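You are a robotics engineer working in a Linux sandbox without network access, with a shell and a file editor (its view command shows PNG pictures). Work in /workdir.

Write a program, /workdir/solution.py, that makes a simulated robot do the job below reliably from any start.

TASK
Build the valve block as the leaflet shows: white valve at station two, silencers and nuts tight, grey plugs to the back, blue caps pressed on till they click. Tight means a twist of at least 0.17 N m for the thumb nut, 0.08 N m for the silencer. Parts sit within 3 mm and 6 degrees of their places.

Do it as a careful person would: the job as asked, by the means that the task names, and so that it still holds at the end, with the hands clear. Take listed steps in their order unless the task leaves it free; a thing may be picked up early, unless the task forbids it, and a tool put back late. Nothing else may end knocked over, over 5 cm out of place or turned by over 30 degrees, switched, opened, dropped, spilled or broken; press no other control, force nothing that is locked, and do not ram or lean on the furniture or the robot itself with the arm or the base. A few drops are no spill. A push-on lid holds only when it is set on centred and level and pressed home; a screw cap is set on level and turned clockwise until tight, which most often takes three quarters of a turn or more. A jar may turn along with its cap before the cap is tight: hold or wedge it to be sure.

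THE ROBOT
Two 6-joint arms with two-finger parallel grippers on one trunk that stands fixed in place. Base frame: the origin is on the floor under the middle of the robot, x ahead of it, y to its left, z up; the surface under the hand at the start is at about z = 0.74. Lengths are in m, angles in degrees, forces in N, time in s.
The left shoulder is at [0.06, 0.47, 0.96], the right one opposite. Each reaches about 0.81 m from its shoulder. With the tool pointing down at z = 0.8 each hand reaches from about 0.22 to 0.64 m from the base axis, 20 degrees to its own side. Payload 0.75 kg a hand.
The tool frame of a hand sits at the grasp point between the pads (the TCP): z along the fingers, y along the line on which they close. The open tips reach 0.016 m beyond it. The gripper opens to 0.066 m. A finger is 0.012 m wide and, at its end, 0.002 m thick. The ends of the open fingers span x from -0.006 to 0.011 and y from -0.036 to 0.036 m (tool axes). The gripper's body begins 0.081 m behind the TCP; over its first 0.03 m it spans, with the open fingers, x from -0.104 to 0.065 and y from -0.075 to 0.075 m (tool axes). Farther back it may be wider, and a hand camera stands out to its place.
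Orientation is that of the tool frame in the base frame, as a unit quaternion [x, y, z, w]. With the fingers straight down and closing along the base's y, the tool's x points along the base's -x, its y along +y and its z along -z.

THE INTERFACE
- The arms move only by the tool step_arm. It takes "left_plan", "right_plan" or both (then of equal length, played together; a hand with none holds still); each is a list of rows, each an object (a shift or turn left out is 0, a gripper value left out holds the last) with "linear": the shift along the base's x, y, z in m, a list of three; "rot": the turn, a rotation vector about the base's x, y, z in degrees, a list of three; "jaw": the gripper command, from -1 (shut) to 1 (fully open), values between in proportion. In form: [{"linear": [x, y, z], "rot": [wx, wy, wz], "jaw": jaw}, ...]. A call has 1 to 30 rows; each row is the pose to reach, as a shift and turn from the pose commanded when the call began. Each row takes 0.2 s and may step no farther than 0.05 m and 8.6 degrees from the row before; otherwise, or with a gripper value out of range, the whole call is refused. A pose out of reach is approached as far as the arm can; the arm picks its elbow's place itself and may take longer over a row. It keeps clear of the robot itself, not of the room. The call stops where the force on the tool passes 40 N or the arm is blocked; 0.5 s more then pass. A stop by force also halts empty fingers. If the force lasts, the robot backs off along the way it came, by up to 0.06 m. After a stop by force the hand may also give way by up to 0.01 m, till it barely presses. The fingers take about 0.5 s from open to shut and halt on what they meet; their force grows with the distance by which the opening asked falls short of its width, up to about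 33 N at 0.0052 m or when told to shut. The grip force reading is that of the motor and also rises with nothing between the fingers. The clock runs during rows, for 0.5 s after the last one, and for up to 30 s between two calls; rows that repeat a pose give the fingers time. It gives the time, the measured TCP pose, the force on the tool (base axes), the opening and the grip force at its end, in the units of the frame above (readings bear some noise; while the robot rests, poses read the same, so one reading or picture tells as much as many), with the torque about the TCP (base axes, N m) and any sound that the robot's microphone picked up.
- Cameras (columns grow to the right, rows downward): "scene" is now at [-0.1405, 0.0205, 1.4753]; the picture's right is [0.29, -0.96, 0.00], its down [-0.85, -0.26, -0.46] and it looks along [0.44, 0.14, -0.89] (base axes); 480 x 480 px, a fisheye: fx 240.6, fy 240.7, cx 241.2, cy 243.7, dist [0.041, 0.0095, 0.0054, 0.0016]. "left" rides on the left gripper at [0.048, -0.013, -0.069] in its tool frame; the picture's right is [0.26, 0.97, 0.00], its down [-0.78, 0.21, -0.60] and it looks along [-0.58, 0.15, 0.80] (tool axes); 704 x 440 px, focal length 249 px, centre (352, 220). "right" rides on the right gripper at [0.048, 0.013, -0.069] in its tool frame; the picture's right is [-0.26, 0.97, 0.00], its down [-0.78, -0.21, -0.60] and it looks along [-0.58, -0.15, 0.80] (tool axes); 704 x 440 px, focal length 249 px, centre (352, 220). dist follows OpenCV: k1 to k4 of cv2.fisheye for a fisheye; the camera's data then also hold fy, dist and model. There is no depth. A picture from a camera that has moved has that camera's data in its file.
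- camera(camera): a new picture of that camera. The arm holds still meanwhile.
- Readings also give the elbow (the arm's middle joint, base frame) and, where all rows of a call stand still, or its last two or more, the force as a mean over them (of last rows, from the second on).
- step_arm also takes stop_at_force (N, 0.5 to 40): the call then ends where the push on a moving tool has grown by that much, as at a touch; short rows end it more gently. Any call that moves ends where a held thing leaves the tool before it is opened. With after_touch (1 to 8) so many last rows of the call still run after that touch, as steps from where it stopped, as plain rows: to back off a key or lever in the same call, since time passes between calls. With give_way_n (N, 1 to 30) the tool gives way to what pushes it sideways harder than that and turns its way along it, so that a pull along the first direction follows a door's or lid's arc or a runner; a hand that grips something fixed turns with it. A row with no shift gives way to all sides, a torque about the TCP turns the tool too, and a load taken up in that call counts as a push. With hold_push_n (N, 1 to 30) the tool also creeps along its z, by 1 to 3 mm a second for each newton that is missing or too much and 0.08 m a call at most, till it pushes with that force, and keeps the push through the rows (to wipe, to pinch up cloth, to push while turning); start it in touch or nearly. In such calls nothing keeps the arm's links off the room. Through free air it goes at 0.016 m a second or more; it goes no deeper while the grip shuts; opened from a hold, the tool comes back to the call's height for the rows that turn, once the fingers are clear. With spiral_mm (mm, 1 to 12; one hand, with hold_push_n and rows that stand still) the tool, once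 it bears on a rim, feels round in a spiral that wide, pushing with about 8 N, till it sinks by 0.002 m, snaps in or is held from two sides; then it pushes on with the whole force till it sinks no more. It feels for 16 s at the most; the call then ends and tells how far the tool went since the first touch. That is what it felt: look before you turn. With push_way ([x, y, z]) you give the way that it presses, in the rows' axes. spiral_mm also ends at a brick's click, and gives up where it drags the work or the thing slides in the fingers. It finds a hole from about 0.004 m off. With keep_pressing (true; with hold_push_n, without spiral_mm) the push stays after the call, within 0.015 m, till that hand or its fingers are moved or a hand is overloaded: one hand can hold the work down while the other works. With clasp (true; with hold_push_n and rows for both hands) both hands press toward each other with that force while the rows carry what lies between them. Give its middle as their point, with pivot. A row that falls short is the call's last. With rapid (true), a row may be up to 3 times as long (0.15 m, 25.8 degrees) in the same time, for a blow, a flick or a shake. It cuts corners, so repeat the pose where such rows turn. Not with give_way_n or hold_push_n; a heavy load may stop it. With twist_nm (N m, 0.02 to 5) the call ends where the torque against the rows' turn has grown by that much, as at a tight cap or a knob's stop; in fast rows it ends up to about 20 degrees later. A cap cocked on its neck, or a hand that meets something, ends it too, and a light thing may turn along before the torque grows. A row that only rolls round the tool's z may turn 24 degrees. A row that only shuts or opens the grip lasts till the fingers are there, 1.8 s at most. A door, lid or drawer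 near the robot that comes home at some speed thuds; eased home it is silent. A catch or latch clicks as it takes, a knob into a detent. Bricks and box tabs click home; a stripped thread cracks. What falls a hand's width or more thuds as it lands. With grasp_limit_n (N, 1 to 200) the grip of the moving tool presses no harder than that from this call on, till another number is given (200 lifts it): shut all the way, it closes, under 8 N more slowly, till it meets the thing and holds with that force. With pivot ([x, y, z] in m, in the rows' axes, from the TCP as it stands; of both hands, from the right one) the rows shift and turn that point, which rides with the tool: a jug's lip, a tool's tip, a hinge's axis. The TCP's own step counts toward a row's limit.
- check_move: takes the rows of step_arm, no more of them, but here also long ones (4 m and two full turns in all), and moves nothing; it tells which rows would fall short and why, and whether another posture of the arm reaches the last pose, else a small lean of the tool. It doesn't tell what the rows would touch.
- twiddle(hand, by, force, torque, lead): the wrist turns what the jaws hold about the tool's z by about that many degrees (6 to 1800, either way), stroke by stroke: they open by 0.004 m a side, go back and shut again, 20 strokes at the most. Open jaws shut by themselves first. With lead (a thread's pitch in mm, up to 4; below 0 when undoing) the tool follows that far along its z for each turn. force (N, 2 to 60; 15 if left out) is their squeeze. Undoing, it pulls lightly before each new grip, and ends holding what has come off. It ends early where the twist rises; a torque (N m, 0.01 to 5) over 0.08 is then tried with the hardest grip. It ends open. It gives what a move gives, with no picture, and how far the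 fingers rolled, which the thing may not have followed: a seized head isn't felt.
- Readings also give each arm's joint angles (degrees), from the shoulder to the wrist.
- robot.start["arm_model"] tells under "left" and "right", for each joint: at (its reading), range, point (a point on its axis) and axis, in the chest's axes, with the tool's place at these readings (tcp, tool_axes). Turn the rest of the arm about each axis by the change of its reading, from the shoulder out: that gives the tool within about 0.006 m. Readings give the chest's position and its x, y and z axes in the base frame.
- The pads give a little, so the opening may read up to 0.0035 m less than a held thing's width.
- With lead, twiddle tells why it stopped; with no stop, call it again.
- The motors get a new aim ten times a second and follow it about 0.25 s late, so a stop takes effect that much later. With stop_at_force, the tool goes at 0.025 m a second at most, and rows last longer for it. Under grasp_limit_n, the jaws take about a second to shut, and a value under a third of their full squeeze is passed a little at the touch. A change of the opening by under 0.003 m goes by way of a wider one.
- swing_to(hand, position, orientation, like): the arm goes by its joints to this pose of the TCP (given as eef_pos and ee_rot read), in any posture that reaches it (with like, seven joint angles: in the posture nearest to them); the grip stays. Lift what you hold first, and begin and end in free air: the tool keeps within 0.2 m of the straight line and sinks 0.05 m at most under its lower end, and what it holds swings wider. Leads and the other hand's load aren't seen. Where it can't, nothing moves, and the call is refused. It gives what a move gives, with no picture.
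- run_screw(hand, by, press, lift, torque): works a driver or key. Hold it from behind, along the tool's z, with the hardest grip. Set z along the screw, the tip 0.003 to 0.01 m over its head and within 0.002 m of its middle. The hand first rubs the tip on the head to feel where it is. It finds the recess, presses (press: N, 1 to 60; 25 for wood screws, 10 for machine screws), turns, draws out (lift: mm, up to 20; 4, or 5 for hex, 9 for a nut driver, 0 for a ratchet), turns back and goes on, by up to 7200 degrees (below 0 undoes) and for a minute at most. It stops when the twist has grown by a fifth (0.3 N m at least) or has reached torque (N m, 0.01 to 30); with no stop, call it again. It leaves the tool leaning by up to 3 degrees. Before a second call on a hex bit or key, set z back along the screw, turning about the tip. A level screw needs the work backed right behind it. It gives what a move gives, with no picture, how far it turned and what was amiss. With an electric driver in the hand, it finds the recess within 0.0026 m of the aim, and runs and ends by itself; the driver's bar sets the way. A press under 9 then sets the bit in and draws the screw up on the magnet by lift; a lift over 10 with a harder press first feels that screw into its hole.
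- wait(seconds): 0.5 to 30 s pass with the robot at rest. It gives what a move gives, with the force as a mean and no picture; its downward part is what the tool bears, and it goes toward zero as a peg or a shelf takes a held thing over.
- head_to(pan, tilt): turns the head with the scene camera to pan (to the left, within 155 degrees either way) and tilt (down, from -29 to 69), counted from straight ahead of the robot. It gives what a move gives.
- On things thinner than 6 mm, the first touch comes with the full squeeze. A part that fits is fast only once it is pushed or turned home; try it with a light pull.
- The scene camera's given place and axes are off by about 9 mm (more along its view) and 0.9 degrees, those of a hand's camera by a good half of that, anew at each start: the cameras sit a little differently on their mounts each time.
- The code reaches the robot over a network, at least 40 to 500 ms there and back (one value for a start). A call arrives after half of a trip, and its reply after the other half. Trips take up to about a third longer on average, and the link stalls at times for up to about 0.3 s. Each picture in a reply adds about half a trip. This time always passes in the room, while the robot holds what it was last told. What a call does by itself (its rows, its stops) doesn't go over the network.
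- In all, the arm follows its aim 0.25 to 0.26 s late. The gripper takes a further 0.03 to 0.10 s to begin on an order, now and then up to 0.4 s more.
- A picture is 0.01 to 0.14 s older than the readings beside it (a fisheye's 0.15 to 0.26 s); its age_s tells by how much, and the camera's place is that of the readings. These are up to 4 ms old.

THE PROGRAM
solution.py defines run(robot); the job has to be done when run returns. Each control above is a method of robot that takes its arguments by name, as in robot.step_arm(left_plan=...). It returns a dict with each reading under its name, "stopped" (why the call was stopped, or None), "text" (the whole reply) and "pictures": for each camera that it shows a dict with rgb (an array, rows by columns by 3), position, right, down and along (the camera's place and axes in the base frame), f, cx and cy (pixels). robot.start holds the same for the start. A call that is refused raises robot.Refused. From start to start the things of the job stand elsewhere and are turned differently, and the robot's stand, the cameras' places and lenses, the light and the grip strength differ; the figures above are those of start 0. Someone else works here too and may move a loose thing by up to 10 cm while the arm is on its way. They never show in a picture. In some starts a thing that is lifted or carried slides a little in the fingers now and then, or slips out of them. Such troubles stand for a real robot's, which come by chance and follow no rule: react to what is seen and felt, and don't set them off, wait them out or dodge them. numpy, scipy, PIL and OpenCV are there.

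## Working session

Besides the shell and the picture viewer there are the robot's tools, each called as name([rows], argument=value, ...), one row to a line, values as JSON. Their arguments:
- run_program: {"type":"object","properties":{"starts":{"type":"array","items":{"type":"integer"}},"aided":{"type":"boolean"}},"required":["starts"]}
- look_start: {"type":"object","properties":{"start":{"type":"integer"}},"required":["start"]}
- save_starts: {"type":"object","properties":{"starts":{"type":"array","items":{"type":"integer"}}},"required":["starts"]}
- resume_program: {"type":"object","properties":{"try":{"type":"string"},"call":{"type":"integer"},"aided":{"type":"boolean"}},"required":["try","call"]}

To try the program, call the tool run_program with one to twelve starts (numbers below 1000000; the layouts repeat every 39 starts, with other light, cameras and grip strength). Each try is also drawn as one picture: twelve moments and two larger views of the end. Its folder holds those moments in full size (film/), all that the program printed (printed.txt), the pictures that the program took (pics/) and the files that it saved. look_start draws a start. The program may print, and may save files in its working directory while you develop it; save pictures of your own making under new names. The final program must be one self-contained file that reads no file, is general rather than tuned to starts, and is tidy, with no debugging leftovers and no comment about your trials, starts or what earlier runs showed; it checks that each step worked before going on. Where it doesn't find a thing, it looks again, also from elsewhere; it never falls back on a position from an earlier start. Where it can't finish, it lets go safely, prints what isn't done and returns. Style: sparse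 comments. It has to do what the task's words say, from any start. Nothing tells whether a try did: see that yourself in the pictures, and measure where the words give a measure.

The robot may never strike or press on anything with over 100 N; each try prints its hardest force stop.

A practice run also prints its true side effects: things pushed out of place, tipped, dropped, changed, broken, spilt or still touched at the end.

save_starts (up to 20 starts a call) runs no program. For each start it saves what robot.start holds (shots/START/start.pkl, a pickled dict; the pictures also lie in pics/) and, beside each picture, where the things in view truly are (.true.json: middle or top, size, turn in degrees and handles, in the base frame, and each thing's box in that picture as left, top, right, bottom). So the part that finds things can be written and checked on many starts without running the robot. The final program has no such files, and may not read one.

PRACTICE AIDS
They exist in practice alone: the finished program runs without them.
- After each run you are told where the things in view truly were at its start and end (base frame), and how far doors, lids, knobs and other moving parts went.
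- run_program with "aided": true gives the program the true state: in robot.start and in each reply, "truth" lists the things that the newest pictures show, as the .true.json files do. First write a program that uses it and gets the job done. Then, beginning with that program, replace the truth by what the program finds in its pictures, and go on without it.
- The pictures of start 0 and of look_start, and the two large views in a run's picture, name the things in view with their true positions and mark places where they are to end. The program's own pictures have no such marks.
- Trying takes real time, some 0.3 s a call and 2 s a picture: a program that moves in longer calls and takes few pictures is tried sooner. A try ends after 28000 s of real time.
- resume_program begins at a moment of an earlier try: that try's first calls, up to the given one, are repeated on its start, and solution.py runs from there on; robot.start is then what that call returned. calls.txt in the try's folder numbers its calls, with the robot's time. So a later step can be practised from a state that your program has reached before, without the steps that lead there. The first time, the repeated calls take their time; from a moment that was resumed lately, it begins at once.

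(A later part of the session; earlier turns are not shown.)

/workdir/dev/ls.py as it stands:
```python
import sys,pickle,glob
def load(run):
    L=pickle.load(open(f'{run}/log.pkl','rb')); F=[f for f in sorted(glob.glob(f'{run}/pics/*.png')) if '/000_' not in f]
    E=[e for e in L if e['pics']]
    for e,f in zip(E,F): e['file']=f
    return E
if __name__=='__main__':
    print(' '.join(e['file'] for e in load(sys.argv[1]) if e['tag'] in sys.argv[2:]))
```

```bash
cd /workdir; mkdir -p src; cat > src/a_geom.py <<'E'
"""Builds the valve block with two arms. Lengths are in mm, angles in degrees."""
import itertools

import cv2
import numpy as np
from scipy.spatial import ConvexHull
from scipy.spatial.transform import Rotation

HANDS = ("left", "right")
TABLE = 740.0
UP = np.array([0.0, 0.0, 1.0])
norm = np.linalg.norm


class Trouble(Exception):
    """A step didn't work."""


# ---------------------------------------------------------------- poses

def pose(shift=(0, 0, 0), turn=(0, 0, 0)):
    T = np.eye(4)
    T[:3, :3] = cv2.Rodrigues(np.radians(np.asarray(turn, float)))[0]
    T[:3, 3] = shift
    return T


def tr(x=0.0, y=0.0, z=0.0):
    return pose((x, y, z))


def rx(a):
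    return pose(turn=(a, 0, 0))


def ry(a):
    return pose(turn=(0, a, 0))


def rz(a):
    return pose(turn=(0, 0, a))


def inv(T):
    out = np.eye(4)
    out[:3, :3] = T[:3, :3].T
    out[:3, 3] = -T[:3, 3] @ T[:3, :3]
    return out


def apply(T, points):
    return np.asarray(points, float) @ T[:3, :3].T + T[:3, 3]


def turn_of(T):
    return Rotation.from_matrix(T[:3, :3]).as_rotvec(degrees=True)


def twist_of(T):
    return np.r_[T[:3, 3], turn_of(T)]


def yaw_of(T):
    return np.degrees(np.arctan2(T[1, 0], T[0, 0]))


def tilt_of(T):
    return np.degrees(np.arccos(np.clip(T[2, 2], -1, 1)))


def wrap(a, period=360.0):
    return (a + period / 2) % period - period / 2


def unit(v):
    v = np.asarray(v, float)
    return v / np.maximum(norm(v, axis=-1, keepdims=True), 1e-9)


DOWN = ry(180)

E
cat > src/b_shape.py <<'E'

# ---------------------------------------------------------------- shapes

class Shape:
    """Convex solids, with points on their edges and coloured points on their faces."""

    def __init__(self, spacing=2.0):
        self.spacing = spacing
        self.hulls, self.corners, self.barrels = [], [], []
        self.edges = np.zeros((0, 14))  # point, tangent, two face normals, polarity, weight
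        self.skin, self.colours = np.zeros((0, 7)), np.zeros(0, str)  # point, normal, area

    def solid(self, corners):
        corners = np.asarray(corners, float)
        self.corners.append(corners)
        self.hulls.append(np.unique(ConvexHull(corners).equations.round(5), axis=0))
        return self

    def edge(self, points, tangent, one, other, polarity=0, weight=1.0):
        columns = [np.broadcast_to(c, points.shape) for c in (points, unit(tangent), one, other)]
        columns.append(np.tile([polarity, weight], (len(points), 1)))
        if weight:
            self.edges = np.vstack([self.edges, np.hstack(columns)])
        return self

    def paint(self, points, normal, area, colour):
        if colour:
            rows = np.c_[points, np.broadcast_to(normal, points.shape), np.full(len(points), area / len(points))]
            self.skin = np.vstack([self.skin, rows])
            self.colours = np.r_[self.colours, [colour] * len(points)]

    def steps(self, length, least=2):
        n = max(least, round(length / self.spacing))
        return (np.arange(n)[:, None] + 0.5) / n

    def line(self, a, b, one, other, polarity=0, weight=1.0):
        a, b = np.asarray(a, float), np.asarray(b, float)
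        return self.edge(a + self.steps(norm(b - a)) * (b - a), b - a, one, other, polarity, weight)

    def patch(self, corner, u, v, colour):
        grid = [corner + s * u + t * v for s in self.steps(norm(u) / 2.5, 1) for t in self.steps(norm(v) / 2.5, 1)]
        self.paint(np.array(grid), unit(np.cross(u, v)), norm(np.cross(u, v)), colour)

    def box(self, xs, ys, zs, colour, top=1.0, sides=1.0, foot=0.5):
        ring = np.array([[xs[i], ys[j], zs[0]] for i, j in ((0, 0), (1, 0), (1, 1), (0, 1))], float)
        rise = UP * (zs[1] - zs[0])
        out = unit(np.cross(np.roll(ring, -1, 0) - ring, UP))
        for i, (a, b) in enumerate(zip(ring, np.roll(ring, -1, 0))):
            self.line(a + rise, b + rise, UP, out[i], 0, top)
            self.line(a, b, -UP, out[i], 0, foot)
            self.line(a, a + rise, out[i - 1], out[i], 0, sides)
            self.patch(a, b - a, rise, colour)
        self.patch(ring[0] + rise, ring[1] - ring[0], ring[3] - ring[0], colour)
        return self.solid(np.vstack([ring, ring + rise]))

    def spokes(self, radius):
        a = 2 * np.pi * self.steps(2 * np.pi * radius, 12)
        return np.hstack([np.cos(a), np.sin(a), 0 * a])

    def hole(self, centre, radius, polarity=1, weight=1.0, face=UP):
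        out = self.spokes(radius)
        return self.edge(centre + radius * out, np.cross(face, out), face, face, polarity, weight)

    def barrel(self, xy, radius, zs, colour, top=1.0, sides=1.0, foot=0.5):
        out = self.spokes(radius)
        low, high = (np.r_[xy, z] + radius * out for z in zs)
        self.edge(high, np.cross(UP, out), UP, out, 0, top)
        self.edge(low, np.cross(UP, out), -UP, out, 0, foot)
        if sides:
            self.barrels.append((np.array(xy, float), radius, zs[0] + self.steps(zs[1] - zs[0]) * (zs[1] - zs[0]), sides))
        levels = self.steps((zs[1] - zs[0]) / 2.5, 1)
        for t in levels:
            self.paint((low + t * (high - low))[::2], out[::2], 6.3 * radius * (zs[1] - zs[0]) / len(levels), colour)
        self.paint((high - 0.35 * radius * out)[::2], UP, 3.1 * radius ** 2, colour)
        a = np.radians(np.arange(0, 360, 30))
        return self.solid([[xy[0] + radius * np.cos(t), xy[1] + radius * np.sin(t), z] for t in a for z in zs])

    def hides(self, eye, points, margin=-0.3):
        """Which points lie behind one of the solids as seen from the eye."""
        hidden = np.zeros(len(points), bool)
        for planes in self.hulls:
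            start = planes[:, :3] @ eye + planes[:, 3] - margin
            slope = (points - eye) @ planes[:, :3].T
            t = -start / np.where(np.abs(slope) < 1e-9, 1e-9, slope)
            hidden |= np.where(slope < 0, t, 0).max(1) < np.where(slope >= 0, t, 1).min(1)
        return hidden

    def outline(self, eye):
        """The edge points that the eye sees, with the silhouettes of the round solids."""
        sight = unit(eye - self.edges[:, :3])
        facing = np.maximum((sight * self.edges[:, 6:9]).sum(1), (sight * self.edges[:, 9:12]).sum(1))
        rows = [self.edges[facing > 0.05]]
        for xy, radius, heights, weight in self.barrels:
            d = eye[:2] - xy
            if norm(d) > 1.2 * radius:
                for a in np.arctan2(d[1], d[0]) + np.array([-1, 1]) * np.arccos(radius / norm(d)):
                    row = np.r_[xy + radius * np.array([np.cos(a), np.sin(a)]), 0, UP, UP, UP, 0, weight]
                    rows.append(row + heights * np.eye(14)[2])
        rows = np.vstack(rows)
        return rows[~self.hides(eye, rows[:, :3])]

E
cat > dev/fit0.py <<'E'
import os
_d=os.path.dirname(os.path.abspath(__file__))+'/../src/'
exec(open(_d+'a_geom.py').read()+open(_d+'b_shape.py').read())
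import json,pickle,glob
from scipy.optimize import least_squares
np.set_printoptions(linewidth=200,suppress=True,precision=2)
F,CXY=249.,np.array([351.5,219.5])
def proj(P): return F*P[...,:2]/P[...,2:]+CXY
def feat(rgb): return cv2.GaussianBlur(np.sqrt(rgb.astype(np.float32)+8)*16,(0,0),.7)
def sample(img,uv):
    s=uv.shape[:-1]; u=uv.reshape(s[0],-1,2).astype(np.float32)
    return cv2.remap(img,u,None,cv2.INTER_LINEAR,borderMode=cv2.BORDER_REPLICATE).reshape(*s,-1)
def normals(T,E):
    P=apply(T,E[:,:3]); uv=proj(P); t=unit(proj(P+.1*E[:,3:6]@T[:3,:3].T)-uv)
    return P,uv,t,np.c_[-t[:,1],t[:,0]]
def search(img,uv,t,n,pol,R):
    s=np.arange(-R-2,R+2.01,.5)
    g=sample(img,uv[:,None,None]+s[None,:,None,None]*n[:,None,None]+np.array([-1,0,1.])[None,None,:,None]*t[:,None,None]).mean(2)
    d=g[:,2:]-g[:,:-2]; m=norm(d,axis=2)/1.73; m=np.where(d.sum(2)*pol[:,None]<0,0,m); s=s[1:-1]
    pk=(m[:,1:-1]>=m[:,:-2])&(m[:,1:-1]>m[:,2:])
    sc=np.where(pk,np.sqrt(m[:,1:-1])*np.exp(-.5*(s[1:-1]/(R*.8))**2),0); k=sc.argmax(1); i=np.arange(len(k))
    a,b,c=m[i,k],m[i,k+1],m[i,k+2]
    return s[k+1]+.25*(a-c)/np.minimum(a-2*b+c,-1e-6)*pk[i,k],b*pk[i,k]
def match(img,T,E,R,mask=None):
    P,uv,t,n=normals(T,E); ok=(uv>4).all(1)&(uv<[700,436]).all(1)&(P[:,2]>10)
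    if mask is not None: ok&=sample(mask,uv[None])[0,:,0]==0
    d,m=search(img,uv,t,n,E[:,12],R)
    return P,uv,n,d,np.clip((m-1.5)/5,0,1)*ok*E[:,13],ok
def fit(img,shape,T,sig=(30,30,30,10,10,10),Rs=(10,8,6,4,3,2,2),mask=None):
    T0=T
    for R in Rs:
        E=shape.outline(inv(T)[:3,3]); P,uv,n,d,w,ok=match(img,T,E,R,mask)
        g=(np.c_[n*F,-((uv-CXY)*n).sum(1)]/P[:,2:])@T[:3,:3]
        J=np.c_[g,np.radians(np.cross(E[:,:3],g))]; x=np.zeros(6); L=np.diag(1/np.array(sig,float)**2); x0=twist_of(inv(T0)@T)
        for it in range(5):
            W=w/(1+((d-J@x)/(R*(.6 if it<2 else .3)))**2)**2
            x=np.linalg.solve(J.T*W@J+L,J.T@(W*d)-L@x0)
        T=T@pose(x[:3],x[3:])
    return T,(w*(abs(d-J@x)<.8)).sum()/max(1,(E[:,13]*ok).sum())
def draw(bgr,shape,T,sc=2,col=(0,255,0)):
    E=shape.outline(inv(T)[:3,3]); P=apply(T,E[:,:3])
    for u in proj(P[P[:,2]>5]):
        if abs(u).max()<2000: cv2.circle(bgr,tuple(np.round(((u+.5)*sc-.5)*16).astype(int)),10,col,-1,cv2.LINE_AA,4)
def big(f,sc=2): return cv2.resize(cv2.imread(f),None,fx=sc,fy=sc,interpolation=cv2.INTER_CUBIC)
def campose(c):
    if isinstance(c,str): c=json.load(open(c.replace('.png','.json')))
    T=np.eye(4); u,_,v=np.linalg.svd(np.array([c['right'],c['down'],c['along']]).T); T[:3,:3]=u@v; T[:3,3]=np.array(c['position'])*1000; return T
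MOUNT={h:campose(dict(position=[.048,-.0128*s,-.0694],right=[.2567*s,.9665,0],down=[-.7747,.2058*s,-.5978],along=[-.5778,.1535*s,.8016])) for h,s in(('left',1),('right',-1))}
E
cat > dev/fing.py <<'E'
from fit0 import *
from ls import load
# inner face: y = y0 + k*(16-z)
names='xa xb sa sb k y0 t so xo ax az bx bz kx kz'.split()
p0=np.array([6.5,-2.2,.214,.375,.095,.3,1.6,.38,.225,-.5,-1.5,-18,-56.5,9.2,-44])
def shape(p,w):
    xa,xb,sa,sb,k,y0,t,so,xo,ax,az,bx,bz,kx,kz=p; S=Shape(1e3); S.steps=lambda l,least=2,n=[0]:(np.arange(N[0])[:,None]+.5)/N[0]
    for s in(-1,1):
        I=lambda x,z:np.array([x,s*(w/2+y0+k*(16-z)),z]); O=lambda d:np.array([xa+xo*d,s*(w/2+t+so*d),16-d]); n=np.array([0,-s,0.])
        N[0]=8; S.line(I(xa-1,16),I(xb+1,16),n,-UP,0)
        N[0]=30; S.line(I(xb-sb*2,14),I(xb-sb*56,-40),n,-UP,0)
        N[0]=20; S.line(O(2),O(36),n,-UP,0)
        N[0]=20; A,B,K=I(ax,az),I(bx,bz),I(kx,kz); S.line(A+.1*(B-A),A+.95*(B-A),n,n,0); S.line(A+.1*(K-A),A+.95*(K-A),n,n,0)
    return S
N=[1]
if __name__=='__main__':
    D=[]
    for i in range(39):
        s=pickle.load(open(f'../shots/{i}/start.pkl','rb'))
        for h in HANDS:
            D.append(dict(h=h,i=i,v=[(feat(s['pictures'][h]['rgb']),66.)]))
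    D.append(dict(h='left',i=0,v=[(feat(cv2.imread(e['file'])[:,:,::-1]),e['last']['left_gripper_width']*1000) for e in load('../runs/004_start0') if e['tag']=='jaw'][:5]))
    S=shape(p0,66)
    G=np.array(list(itertools.product(np.arange(-9,9.1,1.5),repeat=3)))
    for d in D:
        img=d['v'][0][0]; T=inv(MOUNT[d['h']]); E=S.edges[np.r_[0:58,98:156]]; P,uv,t,n=normals(T,E)
        U=proj(P[None]+(G@T[:3,:3].T)[:,None]); b=cv2.GaussianBlur(np.minimum(img.mean(2),170),(0,0),2)
        sc=np.minimum(abs(sample(b,U+3*n)-sample(b,U-3*n))[...,0],25).mean(1)
        T=T@pose(G[sc.argmax()]); d['T'],d['q']=fit(img,S,T,(5,5,5,1,1,1),(6,4,3,2,2))
    p=p0.copy()
    for it in range(4):
        H=np.eye(len(p))*1e-3; g=np.zeros(len(p)); Jm=[];xm=[]
        cache={}
        for d in D:
            A=[];B=[];r=[];W=[]
            for img,w in d['v']:
                if w not in cache: cache[w]=[shape(p,w).edges]+[shape(p+1e-3*e,w).edges for e in np.eye(len(p))]
                E=cache[w][0]; P,uv,n,dd,ww,ok=match(img,d['T'],E,3 if it<2 else 2)
                gg=(np.c_[n*F,-((uv-CXY)*n).sum(1)]/P[:,2:])@d['T'][:3,:3]
                A.append(np.c_[gg,np.radians(np.cross(E[:,:3],gg))]); B.append(np.array([((e[:,:3]-E[:,:3])*gg).sum(1)/1e-3 for e in cache[w][1:]]).T); r.append(dd); W.append(ww/(1+(dd/(1.5 if it<2 else .6))**2)**2)
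            A=np.vstack(A);B=np.vstack(B);r=np.concatenate(r);W=np.concatenate(W)*(4 if len(d['v'])==1 else 30)
            x0=twist_of(MOUNT[d['h']]@d['T']); L=np.diag(1/np.array([3,3,3,.3,.3,.3])**2)
            Ai=np.linalg.inv(A.T*W@A+L); ga=A.T@(W*r)-L@x0; C=A.T*W@B
            H+=B.T*W@B-C.T@Ai@C; g+=B.T@(W*r)-C.T@Ai@ga; d['s']=(Ai,ga,C); d['rms']=np.sqrt((W*r*r).sum()/W.sum())
        dp=np.linalg.solve(H,g); p+=dp
        for d in D: Ai,ga,C=d['s']; x=Ai@(ga-C@dp); d['T']=d['T']@pose(x[:3],x[3:])
        X=np.array([twist_of(inv(MOUNT[d['h']])@inv(d['T'])) for d in D])
        print(dict(zip(names,p.round(3).tolist())),np.mean([d['rms'] for d in D]),D[-1]['rms'])
    for h in(0,1): print(X[h:78:2].mean(0),X[h:78:2].std(0),abs(X[h:78:2]).max(0))
    print(X[0],X[-1]); print(np.sort([d['q'] for d in D])[:8])
E
cd dev; time python3 fing.py
```

```text
{'xa': 7.688, 'xb': -1.954, 'sa': 0.214, 'sb': 0.364, 'k': 0.101, 'y0': 0.03, 't': 2.235, 'so': 0.423, 'xo': 0.207, 'ax': 1.572, 'az': -1.959, 'bx': -18.112, 'bz': -56.464, 'kx': 10.106, 'kz': -43.793} 0.5427603901913804 0.485252110874142
{'xa': 7.672, 'xb': -1.952, 'sa': 0.214, 'sb': 0.364, 'k': 0.102, 'y0': 0.007, 't': 2.441, 'so': 0.432, 'xo': 0.204, 'ax': 1.658, 'az': -1.718, 'bx': -18.248, 'bz': -56.415, 'kx': 10.07, 'kz': -43.801} 0.2256287634567166 0.2189936021823656
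{'xa': 7.68, 'xb': -1.946, 'sa': 0.214, 'sb': 0.364, 'k': 0.102, 'y0': 0.0, 't': 2.412, 'so': 0.433, 'xo': 0.204, 'ax': 1.682, 'az': -1.704, 'bx': -18.242, 'bz': -56.418, 'kx': 10.091, 'kz': -43.796} 0.16531541948491407 0.1799045599299259
{'xa': 7.682, 'xb': -1.941, 'sa': 0.214, 'sb': 0.364, 'k': 0.102, 'y0': -0.003, 't': 2.419, 'so': 0.433, 'xo': 0.204, 'ax': 1.691, 'az': -1.693, 'bx': -18.246, 'bz': -56.416, 'kx': 10.092, 'kz': -43.796} 0.1626202752934961 0.1786048309624067
[ 0.21  0.75 -0.69  0.12 -0.02 -0.02] [3.04 2.81 5.99 0.33 0.25 0.26] [ 7.72  6.59 15.94  0.78  0.6   0.53]
[-0.11  1.03 -1.28  0.    0.01 -0.02] [2.86 3.81 5.49 0.27 0.27 0.26] [ 6.78 10.31 11.93  0.57  0.55  0.63]
[ 5.54  4.03 -3.9   0.22 -0.24 -0.01] [ 5.73  4.02 -3.7   0.31 -0.34  0.09]
[0.51 0.54 0.55 0.55 0.57 0.58 0.58 0.58]
real	0m6.626s
user	0m5.537s
sys	0m0.839s
```

```bash
cd /workdir/dev; cat >> fit0.py <<'E'
def fingers(width):
    S=Shape(2.0)
    for s in(-1,1):
        I=lambda x,z:np.array([x,s*(width/2+.102*(16-z)),z]); O=lambda x,z:np.array([x,s*(width/2+2.42+.433*(16-z)),z]); n=np.array([0,-s,0.])
        S.line(I(6.7,16),I(-1,16),n,-UP,-s*0,2).line(I(-2.67,14),I(-22.32,-40),n,-UP).line(O(8.09,14),O(15.03,-20),n,-UP)
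        S.line(I(-.3,-7.17),I(-17.25,-53.68),n,n,0,.5).line(I(2.53,-5.9),I(9.67,-41.69),n,n,0,.5)
        S.solid([f(x,z) for f in(I,O) for x,z in((7.7,16),(-2,16),(19,-39),(-22,-39))])
        S.solid([[x,s*(width/2+y),z] for y in(5.6,28) for x,z in((19,-38),(24,-43),(26,-50),(24,-57),(-22,-39),(-30,-60))])
        S.solid([[x,s*(width/2+y),z] for y in(7,28) for x,z in((21,-57),(-30,-57),(21,-81),(-30,-81))])
    return S
def calib(rgb,h,w=66):
    img=feat(rgb); S=fingers(w); T=inv(MOUNT[h]); E=S.edges[S.edges[:,13]>=1]; P,uv,t,n=normals(T,E)
    G=np.array(list(itertools.product(np.arange(-12,12.1,1.5),np.arange(-12,12.1,1.5),np.arange(-20,20.1,2.))))
    U=proj(P[None]+G[:,None]); b=cv2.GaussianBlur(np.minimum(img.mean(2),170),(0,0),2)
    sc=np.minimum(abs(sample(b,U+3*n)-sample(b,U-3*n))[...,0],25).mean(1)
    T,q=fit(img,S,pose(G[sc.argmax()])@T,(5,5,5,.5,.5,.5),(6,4,3,2,2)); return inv(T)
def fmask(mount,w,grow=7):
    m=np.zeros((440,704),np.uint8)
    for c in fingers(w).corners:
        P=apply(inv(mount),c); P[:,2]=np.maximum(P[:,2],2)
        cv2.fillConvexPoly(m,cv2.convexHull(proj(P).astype(np.int32)),1)
    return cv2.dilate(m,np.ones((grow,grow)))
def coarse(img,S,T,mask,span=30,step=3,yaws=(-6,-3,0,3,6),top=5):
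    b=cv2.GaussianBlur(img,(0,0),1.5); out=[]
    G=np.array([(x,y,0) for x in np.arange(-span,span+.1,step) for y in np.arange(-span,span+.1,step)])
    for a in yaws:
        Ta=T@rz(a); E=S.outline(inv(Ta)[:3,3]); E=E[::max(1,len(E)//200)]; P,uv,t,n=normals(Ta,E)
        U=proj(P[None]+(G@Ta[:3,:3].T)[:,None]); ok=(U>4).all(2)&(U<[700,436]).all(2)&(sample(mask,U)[...,0]==0)
        d=sample(b,U+2*n)-sample(b,U-2*n); e=sample(b,U+2*t)-sample(b,U-2*t)
        m=np.clip((norm(d,axis=2)*(d.sum(2)*E[:,12]>=0)-norm(e,axis=2))/25,0,1)
        sc=(m*ok*E[:,13]).sum(1)/((ok*E[:,13]).sum(1)+15)
        for k in np.argsort(-sc)[:top]: out.append((sc[k],Ta@pose(G[k])))
    return [t for s,t in sorted(out,key=lambda o:-o[0])[:top]]
def fitdims(build,P0,D,its=(5,4,3,2,2),fixed=(),sig=(30,30,30,10,10,10)):
    names=[k for k in P0 if k not in fixed]; P=dict(P0)
    for R in its:
        H=np.eye(len(names))*.3; g=np.zeros(len(names)); S=build(**P); SS=[build(**{**P,k:P[k]+1e-5}) for k in names]
        for d in D:
            eye=inv(d['T'])[:3,3]; E=S.outline(eye); EE=[s.outline(eye) for s in SS]; d['s']=None
            if any(len(e)!=len(E) for e in EE): print('skip'); continue
            Pc,uv,n,r,ww,ok=match(d['img'],d['T'],E,R,d['mask'])
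            gg=(np.c_[n*F,-((uv-CXY)*n).sum(1)]/Pc[:,2:])@d['T'][:3,:3]
            A=np.c_[gg,np.radians(np.cross(E[:,:3],gg))]; B=np.array([((e[:,:3]-E[:,:3])*gg).sum(1)/1e-5 for e in EE]).T
            W=ww/(1+(r/(R*.5))**2)**2; L=np.diag(1/np.array(sig,float)**2)
            Ai=np.linalg.inv(A.T*W@A+L); ga=A.T@(W*r)-L@twist_of(inv(d.get('T0',d['T']))@d['T']); C=A.T*W@B
            H+=B.T*W@B-C.T@Ai@C; g+=B.T@(W*r)-C.T@Ai@ga; d['s']=(Ai,ga,C); d['rms']=np.sqrt((W*r*r).sum()/W.sum())
        dp=np.linalg.solve(H,g)
        for k,v in zip(names,dp): P[k]+=v
        for d in D:
            if d['s']: Ai,ga,C=d['s']; x=Ai@(ga-C@dp); d['T']=d['T']@pose(x[:3],x[3:])
    print({k:round(float(v),2) for k,v in P.items()},np.round([d.get('rms',9) for d in D],2))
    return P
E
cat > man.py <<'E'
from fit0 import *
P0=dict(px=158.01,py=50.01,pz=4.1,bx=150.1,by0=-30.1,by1=30.1,bz=28.1,pitch=40,dy=10,dr=2.6,piny=21,pinr=2.1,pinz=37.1,sx=98,sy=-16,sr=3.1,sz=91,hz=67.1,hr=6.5,ox=135,oy=8,orr=4.9,cx=118,cy=19,cr=4.5)
def build(px,py,pz,bx,by0,by1,bz,pitch,dy,dr,piny,pinr,pinz,sx,sy,sr,sz,hz,hr,ox,oy,orr,cx,cy,cr):
    S=Shape(4.).box((-px,px),(-py,py),(0,pz),'g',sides=0).box((-bx,bx),(by0,by1),(pz,bz),'g'); S.spacing=1.5
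    for k in(-1.5,-.5,.5,1.5):
        for y in(-dy,0,dy): S.hole((k*pitch,y,bz),dr)
        for y in(-piny,piny): S.barrel((k*pitch,y),pinr,(bz,pinz),None,.3,.3,.3)
    for s in(-1,1):
        S.hole((s*ox,oy,bz),orr).barrel((s*sx,sy),sr,(hz,sz),None).barrel((s*sx,sy),hr,(bz,hz),None,.3,.3,.3).barrel((s*cx,cy),cr,(bz,bz+1),None,.3,0,0)
    return S
if __name__=='__main__':
    run='../runs/005_start5/pics/'; D=[]; S=build(**P0)
    for h,ids,M in(('right',(86,88,90,93,95,97,100),tr(480,-37,740)@rz(-91)),('left',(7,10,12,15,17),tr(486,-35,740)@rz(-89))):
        mt=calib(pickle.load(open('../shots/5/start.pkl','rb'))['pictures'][h]['rgb'],h); mask=fmask(mt,66)
        for i in ids:
            f=f'{run}{i:03d}_{h}.png'; img=feat(cv2.imread(f)[:,:,::-1]); T=inv(campose(f)@inv(MOUNT[h])@mt)@M
            T1,q=max((fit(img,S,t,mask=mask) for t in coarse(img,S,T,mask)),key=lambda o:o[1])
            print(i,round(q,2),twist_of(inv(campose(f)@inv(MOUNT[h]))@M@inv(T1)@inv(mt)))
            D.append(dict(f=f,img=img,T=T1,mask=mask))
    P=fitdims(build,P0,D,(8,6,5,4,3,3,2,2),fixed=('px',)); S=build(**P); ims=[]
    for d in (D[1],D[6]):
        im=big(d['f']); draw(im,S,d['T']); cs,_=cv2.findContours(d['mask'],0,1); cv2.drawContours(im,[c*2 for c in cs],-1,(0,0,255)); ims.append(im[:500])
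    cv2.imwrite('/tmp/a.png',np.vstack(ims))
E
time python3 man.py
```

```text
86 0.74 [ 6.49 -8.24  0.87  0.33  2.28  4.05]
88 0.69 [ 9.95 -7.19 -1.31  0.67  2.77  4.43]
90 0.8 [ -3.07 -10.97  -0.13   2.01   1.5    4.12]
93 0.76 [ 9.02  8.46 -0.83 -2.5   0.3   4.2 ]
95 0.73 [-1.58 11.21  0.31 -1.15 -2.12  4.18]
97 0.73 [-5.11  8.93  1.31 -1.13 -1.77  4.28]
100 0.74 [-1.77 -9.12  4.98  1.87  1.58  2.52]
7 0.75 [-1.19  8.38  0.33 -2.92  2.16 -1.04]
10 0.73 [-9.99  4.11 -0.47 -3.12 -0.49 -0.9 ]
12 0.68 [10.25  2.31 -0.35  2.61  3.13 -1.07]
15 0.66 [ 6.57 -9.37  0.01  3.69 -0.48 -1.13]
17 0.7 [ -0.49 -13.64   1.89   3.17  -1.69  -1.14]
{'px': 158.01, 'py': 49.58, 'pz': 0.9, 'bx': 150.19, 'by0': -29.83, 'by1': 29.86, 'bz': 24.01, 'pitch': 40.12, 'dy': 10.02, 'dr': 2.65, 'piny': 20.03, 'pinr': 2.39, 'pinz': 33.51, 'sx': 98.18, 'sy': -16.08, 'sr': 2.78, 'sz': 84.73, 'hz': 62.94, 'hr': 6.83, 'ox': 134.23, 'oy': 7.94, 'orr': 5.06, 'cx': 115.71, 'cy': 19.72, 'cr': 1.72} [0.29 0.3  0.31 0.31 0.37 0.26 0.33 0.31 0.31 0.35 0.38 0.29]
real	0m27.191s
user	0m27.381s
sys	0m0.280s
```

View /tmp/a.png

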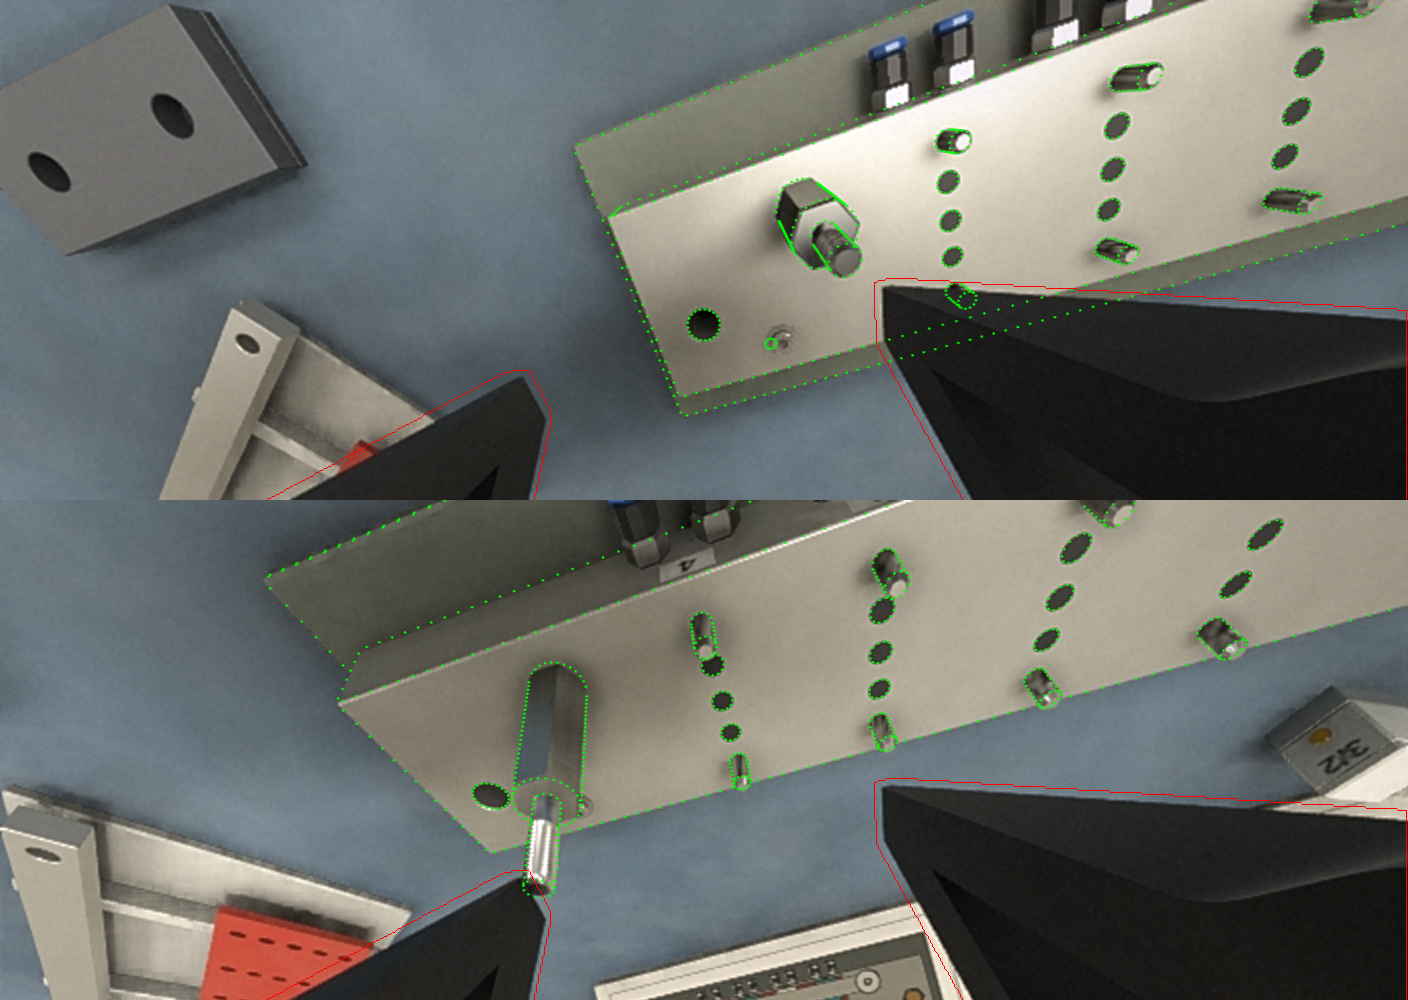

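```bash
cd /workdir; cat > src/c_kin.py <<'E'

# ---------------------------------------------------------------- kinematics

SHOULDER = {"left": np.array([60.0, 470.0, 960.0]), "right": np.array([60.0, -470.0, 960.0])}
UPPER_ARM, FOREARM, HAND, CRANK = 305.9, 300.0, 199.8, 11.27
JOINT_LOW = np.array([-170, -100, 17, -170, 8, -172])
JOINT_HIGH = np.array([170, 68, 170, 170, 123, 172])


def chain(hand, q):
    """The tool's pose, and a point and the direction of each joint's axis."""
    T, points, axes = pose(SHOULDER[hand]), [], []
    for angle, k, length in zip(q + np.array([0, CRANK, -CRANK, 0, 0, 0]), (2, 1, 1, 2, 1, 2),
                                (0, UPPER_ARM, FOREARM, 0, HAND, 0)):
        points.append(T[:3, 3])
        axes.append(T[:3, k])
        T = T @ (rz(angle) if k == 2 else ry(angle)) @ tr(z=length)
    return T, np.array(points), np.array(axes)


def forward(hand, q):
    return chain(hand, q)[0]


def jacobian(hand, q):
    """Shift (mm) and turn (radians) of the tool for a radian of each joint."""
    T, points, axes = chain(hand, q)
    return np.c_[np.cross(axes, T[:3, 3] - points), axes].T


def backward(hand, T):
    """Joint angles for a pose; the elbow comes out straight where it is too far."""
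    w = T[:3, 3] - HAND * T[:3, 2] - SHOULDER[hand]
    d = np.clip(norm(w), 50, UPPER_ARM + FOREARM - 1e-6)
    waist = np.degrees(np.arctan2(w[1], w[0]))
    bend = np.degrees(np.arccos((d * d - UPPER_ARM ** 2 - FOREARM ** 2) / (2 * UPPER_ARM * FOREARM)))
    rise = np.arccos((d * d + UPPER_ARM ** 2 - FOREARM ** 2) / (2 * d * UPPER_ARM))
    lift = np.degrees(np.arctan2(np.hypot(w[0], w[1]), w[2]) - rise)
    M = (rz(waist) @ ry(lift + bend))[:3, :3].T @ T[:3, :3]
    wrist = np.arctan2(M[1, 2], M[0, 2]), np.arccos(np.clip(M[2, 2], -1, 1)), np.arctan2(M[2, 1], -M[2, 0])
    return np.r_[waist, lift - CRANK, bend + CRANK, np.degrees(wrist)]


def within_range(q):
    return bool(np.all(q > JOINT_LOW) and np.all(q < JOINT_HIGH))

E
cat > dev/rec.py <<'E'
import pickle, time
class Rec:
    def __init__(s, robot):
        s._r=robot; s.start=robot.start; s.Refused=robot.Refused; s.log=[]; s.tag=''; s.last={a:b for a,b in robot.start.items() if a!='pictures'}; s.extra={}
    def __getattr__(s, name):
        def f(**k):
            r=getattr(s._r,name)(**k); d={a:b for a,b in r.items() if a!='pictures'}
            if 'clock' in r: s.last=d
            s.log.append(dict(name=name,k=k,tag=s.tag,r=d,last=s.last,pics={c:{a:b for a,b in p.items() if a!='rgb'} for c,p in r.get('pictures',{}).items()},**s.extra))
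            ex=[l for l in r['text'].split('\n') if not l.startswith(('left_','right_','chest','head','clock','left joints','right joints','taken'))]
            if ex or r['stopped']: print('   #%d'%len(s.log),name,r['stopped'],ex)
            return r
        return f
    def save(s): pickle.dump(s.log,open('log.pkl','wb'))
E
cat > dev/arm0.py <<'E'
class Arm0:
    def __init__(s,robot,h):
        s.robot,s.h=robot,h; s.note(robot.start); s.aim=s.q.copy()
    def note(s,r):
        s.r=r; T=np.eye(4); T[:3,:3]=Rotation.from_quat(r[s.h+'_ee_rot']).as_matrix(); T[:3,3]=np.array(r[s.h+'_eef_pos'])*1000; s.T=T; s.q=backward(s.h,T)
    def play(s,qs,jaw=None,**k):
        for i in range(0,len(qs),20):
            A=forward(s.h,s.aim); rows=[]
            for q in qs[i:i+20]:
                T=forward(s.h,q); rows.append(dict(linear=((T[:3,3]-A[:3,3])/1000).tolist(),rot=turn_of(T@inv(A)).tolist()))
                if jaw is not None: rows[-1]['jaw']=jaw
            s.robot.extra=dict(h=s.h,aim=q.copy())
            s.note(s.robot.step_arm(**{s.h+'_plan':rows},**k)); s.aim=q.copy()
    def go(s,q,hold=0,**k):
        n=1
        while True:
            qs=np.linspace(s.aim,q,n+1); Ts=[forward(s.h,x) for x in qs]
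            m=max(max(norm(a[:3,3]-b[:3,3])/45,norm(turn_of(inv(a)@b))/8.3) for a,b in zip(Ts,Ts[1:]))
            if m<=1: break
            n=int(np.ceil(n*m))
        s.play(list(qs[1:])+[q]*hold,**k)
E
cat src/a_geom.py src/c_kin.py dev/rec.py dev/arm0.py - > solution.py <<'E'
def run(robot):
    robot=Rec(robot)
    try: main(robot)
    finally: robot.save()
def main(robot):
    A={h:Arm0(robot,h) for h in HANDS}; m=robot.start['truth'][0]; M=pose([m['centre'][0]*1000,m['centre'][1]*1000,740])@rz(m['yaw'])
    park=lambda h,s:A[h].go(backward(h,tr(300,600*s,1000)@DOWN))
    park('left',1);park('right',-1); rng=np.random.default_rng(1)
    for h,s in(('left',1),('right',-1)):
        a=A[h]; C=np.eye(4); C[:3,:3]=np.array([[.2567*s,.9665,0],[-.7747,.2058*s,-.5978],[-.5778,.1535*s,.8016]]).T; C[:3,3]=48,-12.8*s,-69.4
        Q=[]
        while len(Q)<26:
            T=tr(rng.uniform(280,620),s*rng.uniform(-100,350),rng.uniform(875,960))@pose(turn=[*rng.normal(0,14,2),0])@rz(rng.uniform(-180,180))@DOWN
            q=backward(h,T); P=apply(inv(T@C)@M,[[x,0,30] for x in np.linspace(-140,140,8)]); uv=249*P[:,:2]/P[:,2:]+[352,220]
            vis=((uv[:,1]>15)&(uv[:,1]<170)&(abs(uv[:,0]-352)<330)&(P[:,2]>0)).sum()
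            if within_range(q) and vis>=5 and (T[0,3]<M[0,3]+50 or abs(T[1,3]-M[1,3])>330) and (len(Q)%2 or T[1,3]*s>170): Q.append(q)
        Q.sort(key=lambda q:q[5]); a.go(backward(h,tr(400,200*s,1000)@DOWN))
        for q in Q:
            robot.tag='mv'; a.go((a.aim+q)/2-[0,5,0,0,0,0]); robot.tag='cal'; a.go(q,hold=3); robot.camera(camera=h)
        q=backward(h,M@tr(-60*s,0,150)@rz(90)@ry(-10)@DOWN); a.go((a.aim+q)/2-[0,5,0,0,0,0])
        for k in range(6):
            d=np.array([[1,1,1,1,1,1],[1,-1,1,-1,1,-1],[1,1,-1,-1,-1,1]][k//2])*(-1)**k*np.array([4,3.5,4,5,5,8])
            robot.tag='mv'; a.go(q+d); robot.tag='lash'; a.go(q,hold=3); robot.camera(camera=h)
        if h=='left':
            robot.tag='stair'; st=np.array([.05,.15,.1,.05,.08,.08])
            for k in [*range(1,21),*range(19,-16,-1),*range(-14,1)]: a.go(q+k*st)
        park(h,s)
E
```

```text
(no output)
```

run_program(starts=[5,10,28], aided=true)

```text
start 5: the program ran to its end; ended at 300 s after 270 calls; force stops 1, the hardest at 40 N; side effects: none; picture: runs/006_start5/film.png
truly, at the start (base frame, m): valve manifold middle [0.486, -0.035, 0.785], turned -89.0 degrees; seal plate middle [0.572, -0.37, 0.757], turned -59.0 degrees; clamp bar middle [0.512, -0.405, 0.76], turned -59.0 degrees; solenoid valve middle [0.529, 0.198, 0.772], turned 102.0 degrees; valve coil middle [0.398, 0.163, 0.754], turned 130.0 degrees; solenoid valve middle [0.589, 0.128, 0.772], turned -26.0 degrees; valve coil middle [0.57, 0.301, 0.754], turned -15.0 degrees; solenoid valve middle [0.649, 0.244, 0.772], turned -78.0 degrees; valve coil middle [0.427, 0.222, 0.754], turned -136.0 degrees; solenoid valve middle [0.495, 0.264, 0.772], turned 126.0 degrees; valve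 coil middle [0.414, 0.283, 0.754], turned -68.0 degrees; coil cap middle [0.341, 0.032, 0.746], turned 92.0 degrees; coil cap middle [0.4, -0.078, 0.746], turned -145.0 degrees; thumb nut middle [0.339, -0.099, 0.747], turned -115.0 degrees; silencer middle [0.364, -0.151, 0.759], turned -66.0 degrees; thumb nut middle [0.34, -0.203, 0.747], turned -60.0 degrees
truly, at the end (base frame, m): valve manifold middle [0.486, -0.035, 0.785], turned -89.0 degrees; seal plate middle [0.572, -0.37, 0.757], turned -59.0 degrees; clamp bar middle [0.512, -0.405, 0.76], turned -59.0 degrees; solenoid valve middle [0.529, 0.198, 0.772], turned 102.0 degrees; valve coil middle [0.398, 0.163, 0.754], turned 130.0 degrees; solenoid valve middle [0.589, 0.128, 0.772], turned -26.0 degrees; valve coil middle [0.57, 0.301, 0.754], turned -15.0 degrees; solenoid valve middle [0.649, 0.244, 0.772], turned -78.0 degrees; valve coil middle [0.427, 0.222, 0.754], turned -136.0 degrees; solenoid valve middle [0.495, 0.264, 0.772], turned 126.0 degrees; valve coil middle [0.414, 0.283, 0.754], turned -68.0 degrees; thumb nut middle [0.34, -0.203, 0.747], turned -60.0 degrees; silencer middle [0.311, -0.361, 0.759], turned -84.0 degrees; silencer holder middle [0.4, -0.325, 0.747], turned -90.0 degrees; ribbed rest middle [0.55, -0.383, 0.747], turned -59.0 degrees
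e ['stops so far: 1, the hardest at 40 N']
   #213 step_arm None ['stops so far: 1, the hardest at 40 N']
   #215 step_arm None ['stops so far: 1, the hardest at 40 N']
   #216 step_arm None ['stops so far: 1, the hardest at 40 N']
   #218 step_arm None ['stops so far: 1, the hardest at 40 N']
   #219 step_arm None ['stops so far: 1, the hardest at 40 N']
   #221 step_arm None ['stops so far: 1, the hardest at 40 N']
   #222 step_arm None ['stops so far: 1, the hardest at 40 N']
   #224 step_arm None ['stops so far: 1, the hardest at 40 N']
   #225 step_arm None ['stops so far: 1, the hardest at 40 N']
   #227 step_arm None ['stops so far: 1, the hardest at 40 N']
   #228 step_arm None ['stops so far: 1, the hardest at 40 N']
   #230 step_arm None ['stops so far: 1, the hardest at 40 N']
   #231 step_arm None ['stops so far: 1, the hardest at 40 N']
   #233 step_arm None ['stops so far: 1, the hardest at 40 N']
   #234 step_arm None ['stops so far: 1, the hardest at 40 N']
   #236 step_arm None ['stops so far: 1, the hardest at 40 N']
   #237 step_arm None ['stops so far: 1, the hardest at 40 N']
   #239 step_arm None ['stops so far: 1, the hardest at 40 N']
   #240 step_arm None ['stops so far: 1, the hardest at 40 N']
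   #242 step_arm None ['stops so far: 1, the hardest at 40 N']
   #243 step_arm None ['stops so far: 1, the hardest at 40 N']
   #245 step_arm None ['stops so far: 1, the hardest at 40 N']
   #246 step_arm None ['stops so far: 1, the hardest at 40 N']
   #248 step_arm None ['stops so far: 1, the hardest at 40 N']
   #249 step_arm None ['stops so far: 1, the hardest at 40 N']
   #251 step_arm None ['stops so far: 1, the hardest at 40 N']
   #252 step_arm None ['stops so far: 1, the hardest at 40 N']
   #253 step_arm None ['stops so far: 1, the hardest at 40 N']
   #255 step_arm None ['stops so far: 1, the hardest at 40 N']
   #256 step_arm None ['stops so far: 1, the hardest at 40 N']
   #258 step_arm None ['stops so far: 1, the hardest at 40 N']
   #259 step_arm None ['stops so far: 1, the hardest at 40 N']
   #261 step_arm None ['stops so far: 1, the hardest at 40 N']
   #262 step_arm None ['stops so far: 1, the hardest at 40 N']
   #264 step_arm None ['stops so far: 1, the hardest at 40 N']
   #265 step_arm None ['stops so far: 1, the hardest at 40 N']
   #267 step_arm None ['stops so far: 1, the hardest at 40 N']
   #268 step_arm None ['stops so far: 1, the hardest at 40 N']
   #270 step_arm None ['stops so far: 1, the hardest at 40 N']

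start 10: the program ran to its end; ended at 320 s after 270 calls; force stops 0; side effects: none; picture: runs/006_start10/film.png
truly, at the start (base frame, m): valve manifold middle [0.464, -0.023, 0.785], turned -90.0 degrees; seal plate middle [0.581, -0.356, 0.757], turned -93.0 degrees; clamp bar middle [0.511, -0.352, 0.76], turned -93.0 degrees; solenoid valve middle [0.59, 0.183, 0.772], turned 21.0 degrees; valve coil middle [0.335, 0.077, 0.754], turned 43.0 degrees; solenoid valve middle [0.301, 0.228, 0.772], turned 82.0 degrees; valve coil middle [0.473, 0.328, 0.754], turned -148.0 degrees; solenoid valve middle [0.574, 0.32, 0.772], turned 14.0 degrees; valve coil middle [0.411, 0.315, 0.754], turned 11.0 degrees; solenoid valve middle [0.505, 0.229, 0.772], turned 138.0 degrees; valve coil middle [0.347, 0.287, 0.754], turned -48.0 degrees; coil cap middle [0.366, 0.174, 0.746], turned -90.0 degrees; coil cap middle [0.31, 0.159, 0.746], turned 147.0 degrees; coil cap middle [0.304, -0.018, 0.746], turned -88.0 degrees; thumb nut middle [0.317, -0.07, 0.747], turned 12.0 degrees; silencer middle [0.289, -0.24, 0.759], turned 173.0 degrees
truly, at the end (base frame, m): valve manifold middle [0.464, -0.023, 0.785], turned -90.0 degrees; seal plate middle [0.581, -0.356, 0.757], turned -93.0 degrees; clamp bar middle [0.511, -0.352, 0.76], turned -93.0 degrees; solenoid valve middle [0.59, 0.183, 0.772], turned 21.0 degrees; valve coil middle [0.335, 0.077, 0.754], turned 43.0 degrees; solenoid valve middle [0.301, 0.228, 0.772], turned 82.0 degrees; valve coil middle [0.473, 0.328, 0.754], turned -148.0 degrees; solenoid valve middle [0.574, 0.32, 0.772], turned 14.0 degrees; valve coil middle [0.411, 0.315, 0.754], turned 11.0 degrees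; solenoid valve middle [0.505, 0.229, 0.772], turned 138.0 degrees; valve coil middle [0.347, 0.287, 0.754], turned -48.0 degrees; thumb nut middle [0.317, -0.07, 0.747], turned 12.0 degrees; silencer middle [0.289, -0.24, 0.759], turned 173.0 degrees; thumb nut middle [0.253, -0.166, 0.747], turned 92.0 degrees; silencer middle [0.426, -0.239, 0.759], turned 47.0 degrees; silencer holder middle [0.35, -0.275, 0.747], turned -90.0 degrees

start 28: the program ran to its end; ended at 318 s after 270 calls; force stops 0; side effects: none; picture: runs/006_start28/film.png
truly, at the start (base frame, m): valve manifold middle [0.48, 0.032, 0.785], turned -89.0 degrees; seal plate middle [0.567, -0.306, 0.757], turned -107.0 degrees; clamp bar middle [0.5, -0.285, 0.76], turned -107.0 degrees; solenoid valve middle [0.395, 0.315, 0.772], turned -168.0 degrees; valve coil middle [0.569, 0.028, 0.754], turned -1.0 degrees; solenoid valve middle [0.567, 0.219, 0.772], turned -94.0 degrees; valve coil middle [0.537, 0.271, 0.754], turned 8.0 degrees; solenoid valve middle [0.651, 0.342, 0.772], turned -114.0 degrees; valve coil middle [0.454, 0.253, 0.754], turned 90.0 degrees; solenoid valve middle [0.605, 0.516, 0.772], turned 102.0 degrees; valve coil middle [0.562, 0.368, 0.754], turned -22.0 degrees; coil cap middle [0.374, 0.167, 0.746], turned -91.0 degrees; coil cap middle [0.376, 0.04, 0.746], turned -96.0 degrees; coil cap middle [0.376, 0.093, 0.746], turned 21.0 degrees; thumb nut middle [0.342, -0.052, 0.747], turned -115.0 degrees; silencer middle [0.348, -0.323, 0.759], turned -64.0 degrees
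truly, at the end (base frame, m): valve manifold middle [0.48, 0.032, 0.785], turned -89.0 degrees; seal plate middle [0.567, -0.306, 0.757], turned -107.0 degrees; clamp bar middle [0.5, -0.285, 0.76], turned -107.0 degrees; solenoid valve middle [0.395, 0.315, 0.772], turned -168.0 degrees; valve coil middle [0.569, 0.028, 0.754], turned -1.0 degrees; solenoid valve middle [0.567, 0.219, 0.772], turned -94.0 degrees; valve coil middle [0.537, 0.271, 0.754], turned 8.0 degrees; solenoid valve middle [0.651, 0.342, 0.772], turned -114.0 degrees; valve coil middle [0.454, 0.253, 0.754], turned 90.0 degrees; solenoid valve middle [0.605, 0.516, 0.772], turned 102.0 degrees; valve coil middle [0.562, 0.368, 0.754], turned -22.0 degrees; silencer middle [0.348, -0.323, 0.759], turned -64.0 degrees
```

```bash
ls -l --time-style=full-iso /workdir/runs/*/solution.py /workdir/runs/*/log.pkl | tail -6
```

```text
-rw-r--r-- 1 agent agent 1139708 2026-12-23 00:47:20.717903491 +0000 /workdir/runs/006_start10/log.pkl
-rw-r--r-- 1 agent agent    7223 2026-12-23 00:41:45.935174467 +0000 /workdir/runs/006_start10/solution.py
-rw-r--r-- 1 agent agent 1132176 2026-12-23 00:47:17.517903635 +0000 /workdir/runs/006_start28/log.pkl
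-rw-r--r-- 1 agent agent    7223 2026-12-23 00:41:45.712942844 +0000 /workdir/runs/006_start28/solution.py
-rw-r--r-- 1 agent agent 1150124 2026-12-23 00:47:05.509904174 +0000 /workdir/runs/006_start5/log.pkl
-rw-r--r-- 1 agent agent    7223 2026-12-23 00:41:46.022992841 +0000 /workdir/runs/006_start5/solution.py
```

```bash
cd /workdir/dev; sed -i "s/'taken'))/'taken','stops so far'))/" rec.py; grep -v "None \['stops so" ../runs/006_start5/printed.txt | cut -c1-600; cat > cal1.py <<'E'
from fit0 import *
from ls import load
import man
exec(open('../src/c_kin.py').read())
P=dict(man.P0,px=158,py=49.7,pz=6,bx=149.8,by0=-29.8,by1=29.8,bz=30,piny=20,pinr=2.4,pinz=39.6,sr=2.8,sz=90.6,hz=69,hr=6.8,ox=134,orr=5,cx=117,cy=20,cr=4)
S=man.build(**P); out=[]
for st in(5,10,28):
    s0=pickle.load(open(f'../shots/{st}/start.pkl','rb')); m=json.load(open(f'../shots/{st}/pics/000_scene.true.json'))['things'][0]; M=pose([m['centre'][0]*1000,m['centre'][1]*1000,740])@rz(m['yaw'])
    mt={h:calib(s0['pictures'][h]['rgb'],h) for h in HANDS}; mk={h:fmask(mt[h],66) for h in HANDS}
    for e in load(f'../runs/006_start{st}'):
        h=e['h']; img=feat(cv2.imread(e['file'])[:,:,::-1]); tool=campose(e['pics'][h])@inv(MOUNT[h]); T=inv(tool@mt[h])@M
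        T1,q=max((fit(img,S,t,mask=mk[h]) for t in coarse(img,S,T,mk[h],span=42,top=4)),key=lambda o:o[1])
        T1,q=fit(img,S,T1,mask=mk[h],Rs=(3,2,2))
        r=e['last']; R=np.eye(4); R[:3,:3]=Rotation.from_quat(r[h+'_ee_rot']).as_matrix(); R[:3,3]=np.array(r[h+'_eef_pos'])*1000
        out.append(dict(st=st,h=h,tag=e['tag'],tool=tool,read=R,T=T1,q=q,mt=mt[h],M=M,aim=e['aim'],f=e['file']))
pickle.dump(out,open('cal1.pkl','wb')); print(np.sort([o['q'] for o in out])[::8])
E
time python3 cal1.py; cat > /tmp/t.py <<'E'
import sys; sys.path.insert(0,'.')
from fit0 import *
exec(open('../src/c_kin.py').read())
im=np.full((900,1400,3),255,np.uint8)
for st,col in((5,(0,0,255)),(10,(0,160,0)),(28,(255,0,0))):
    L=[e for e in pickle.load(open(f'../runs/006_start{st}/log.pkl','rb')) if e['tag']=='stair']
    Q=[];A=[]
    for e in L:
        r=e['r'];h=e['h']; R=np.eye(4); R[:3,:3]=Rotation.from_quat(r[h+'_ee_rot']).as_matrix(); R[:3,3]=np.array(r[h+'_eef_pos'])*1000
        Q.append(backward(h,R));A.append(e['aim'])
    Q=np.array(Q)[:70];A=np.array(A)[:70]; Q-=A[-1];A=A-A[-1]
    for j in range(6):
        sc=100/abs(A[:,j]).max(); o=np.array([20+700*(j%2),160+300*(j//2)])
        for X,c in((A,(0,0,0)),(Q,col)): cv2.polylines(im,[(o+np.c_[np.arange(70)*9.5,-X[:,j]*sc]).astype(np.int32)],False,c,1,cv2.LINE_AA)
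        cv2.putText(im,'joint %d peak %.1f'%(j,abs(A[:,j]).max()),tuple(o+[450,-100]),0,.5,(0,0,0))
cv2.imwrite('/tmp/a.png',im)
E
python3 /tmp/t.py
```

```text
   #89 step_arm stopped in row 2 (left hand): the force on the tool passed its limit at 40 N (the readings are from after the stop); the commanded pose is now the measured one ['stops so far: 1, the hardest at 40 N', 'stopped in row 2 (left hand): the force on the tool passed its limit at 40 N (the readings are from after the stop); the commanded pose is now the measured one']
   #98 step_arm None ['left hand out of reach, approached as far as the arm can: row 1 (row 1: the arm is stretched; short by 0.011 m and 2.0 degrees)', 'stops so far: 1, the hardest at 40 N']
[0.27 0.52 0.66 0.69 0.71 0.72 0.74 0.75 0.76 0.77 0.78 0.78 0.79 0.79 0.8  0.8  0.81 0.82 0.82 0.83 0.84 0.86 0.87 0.88]
real	2m28.458s
user	2m34.351s
sys	0m3.253s
```

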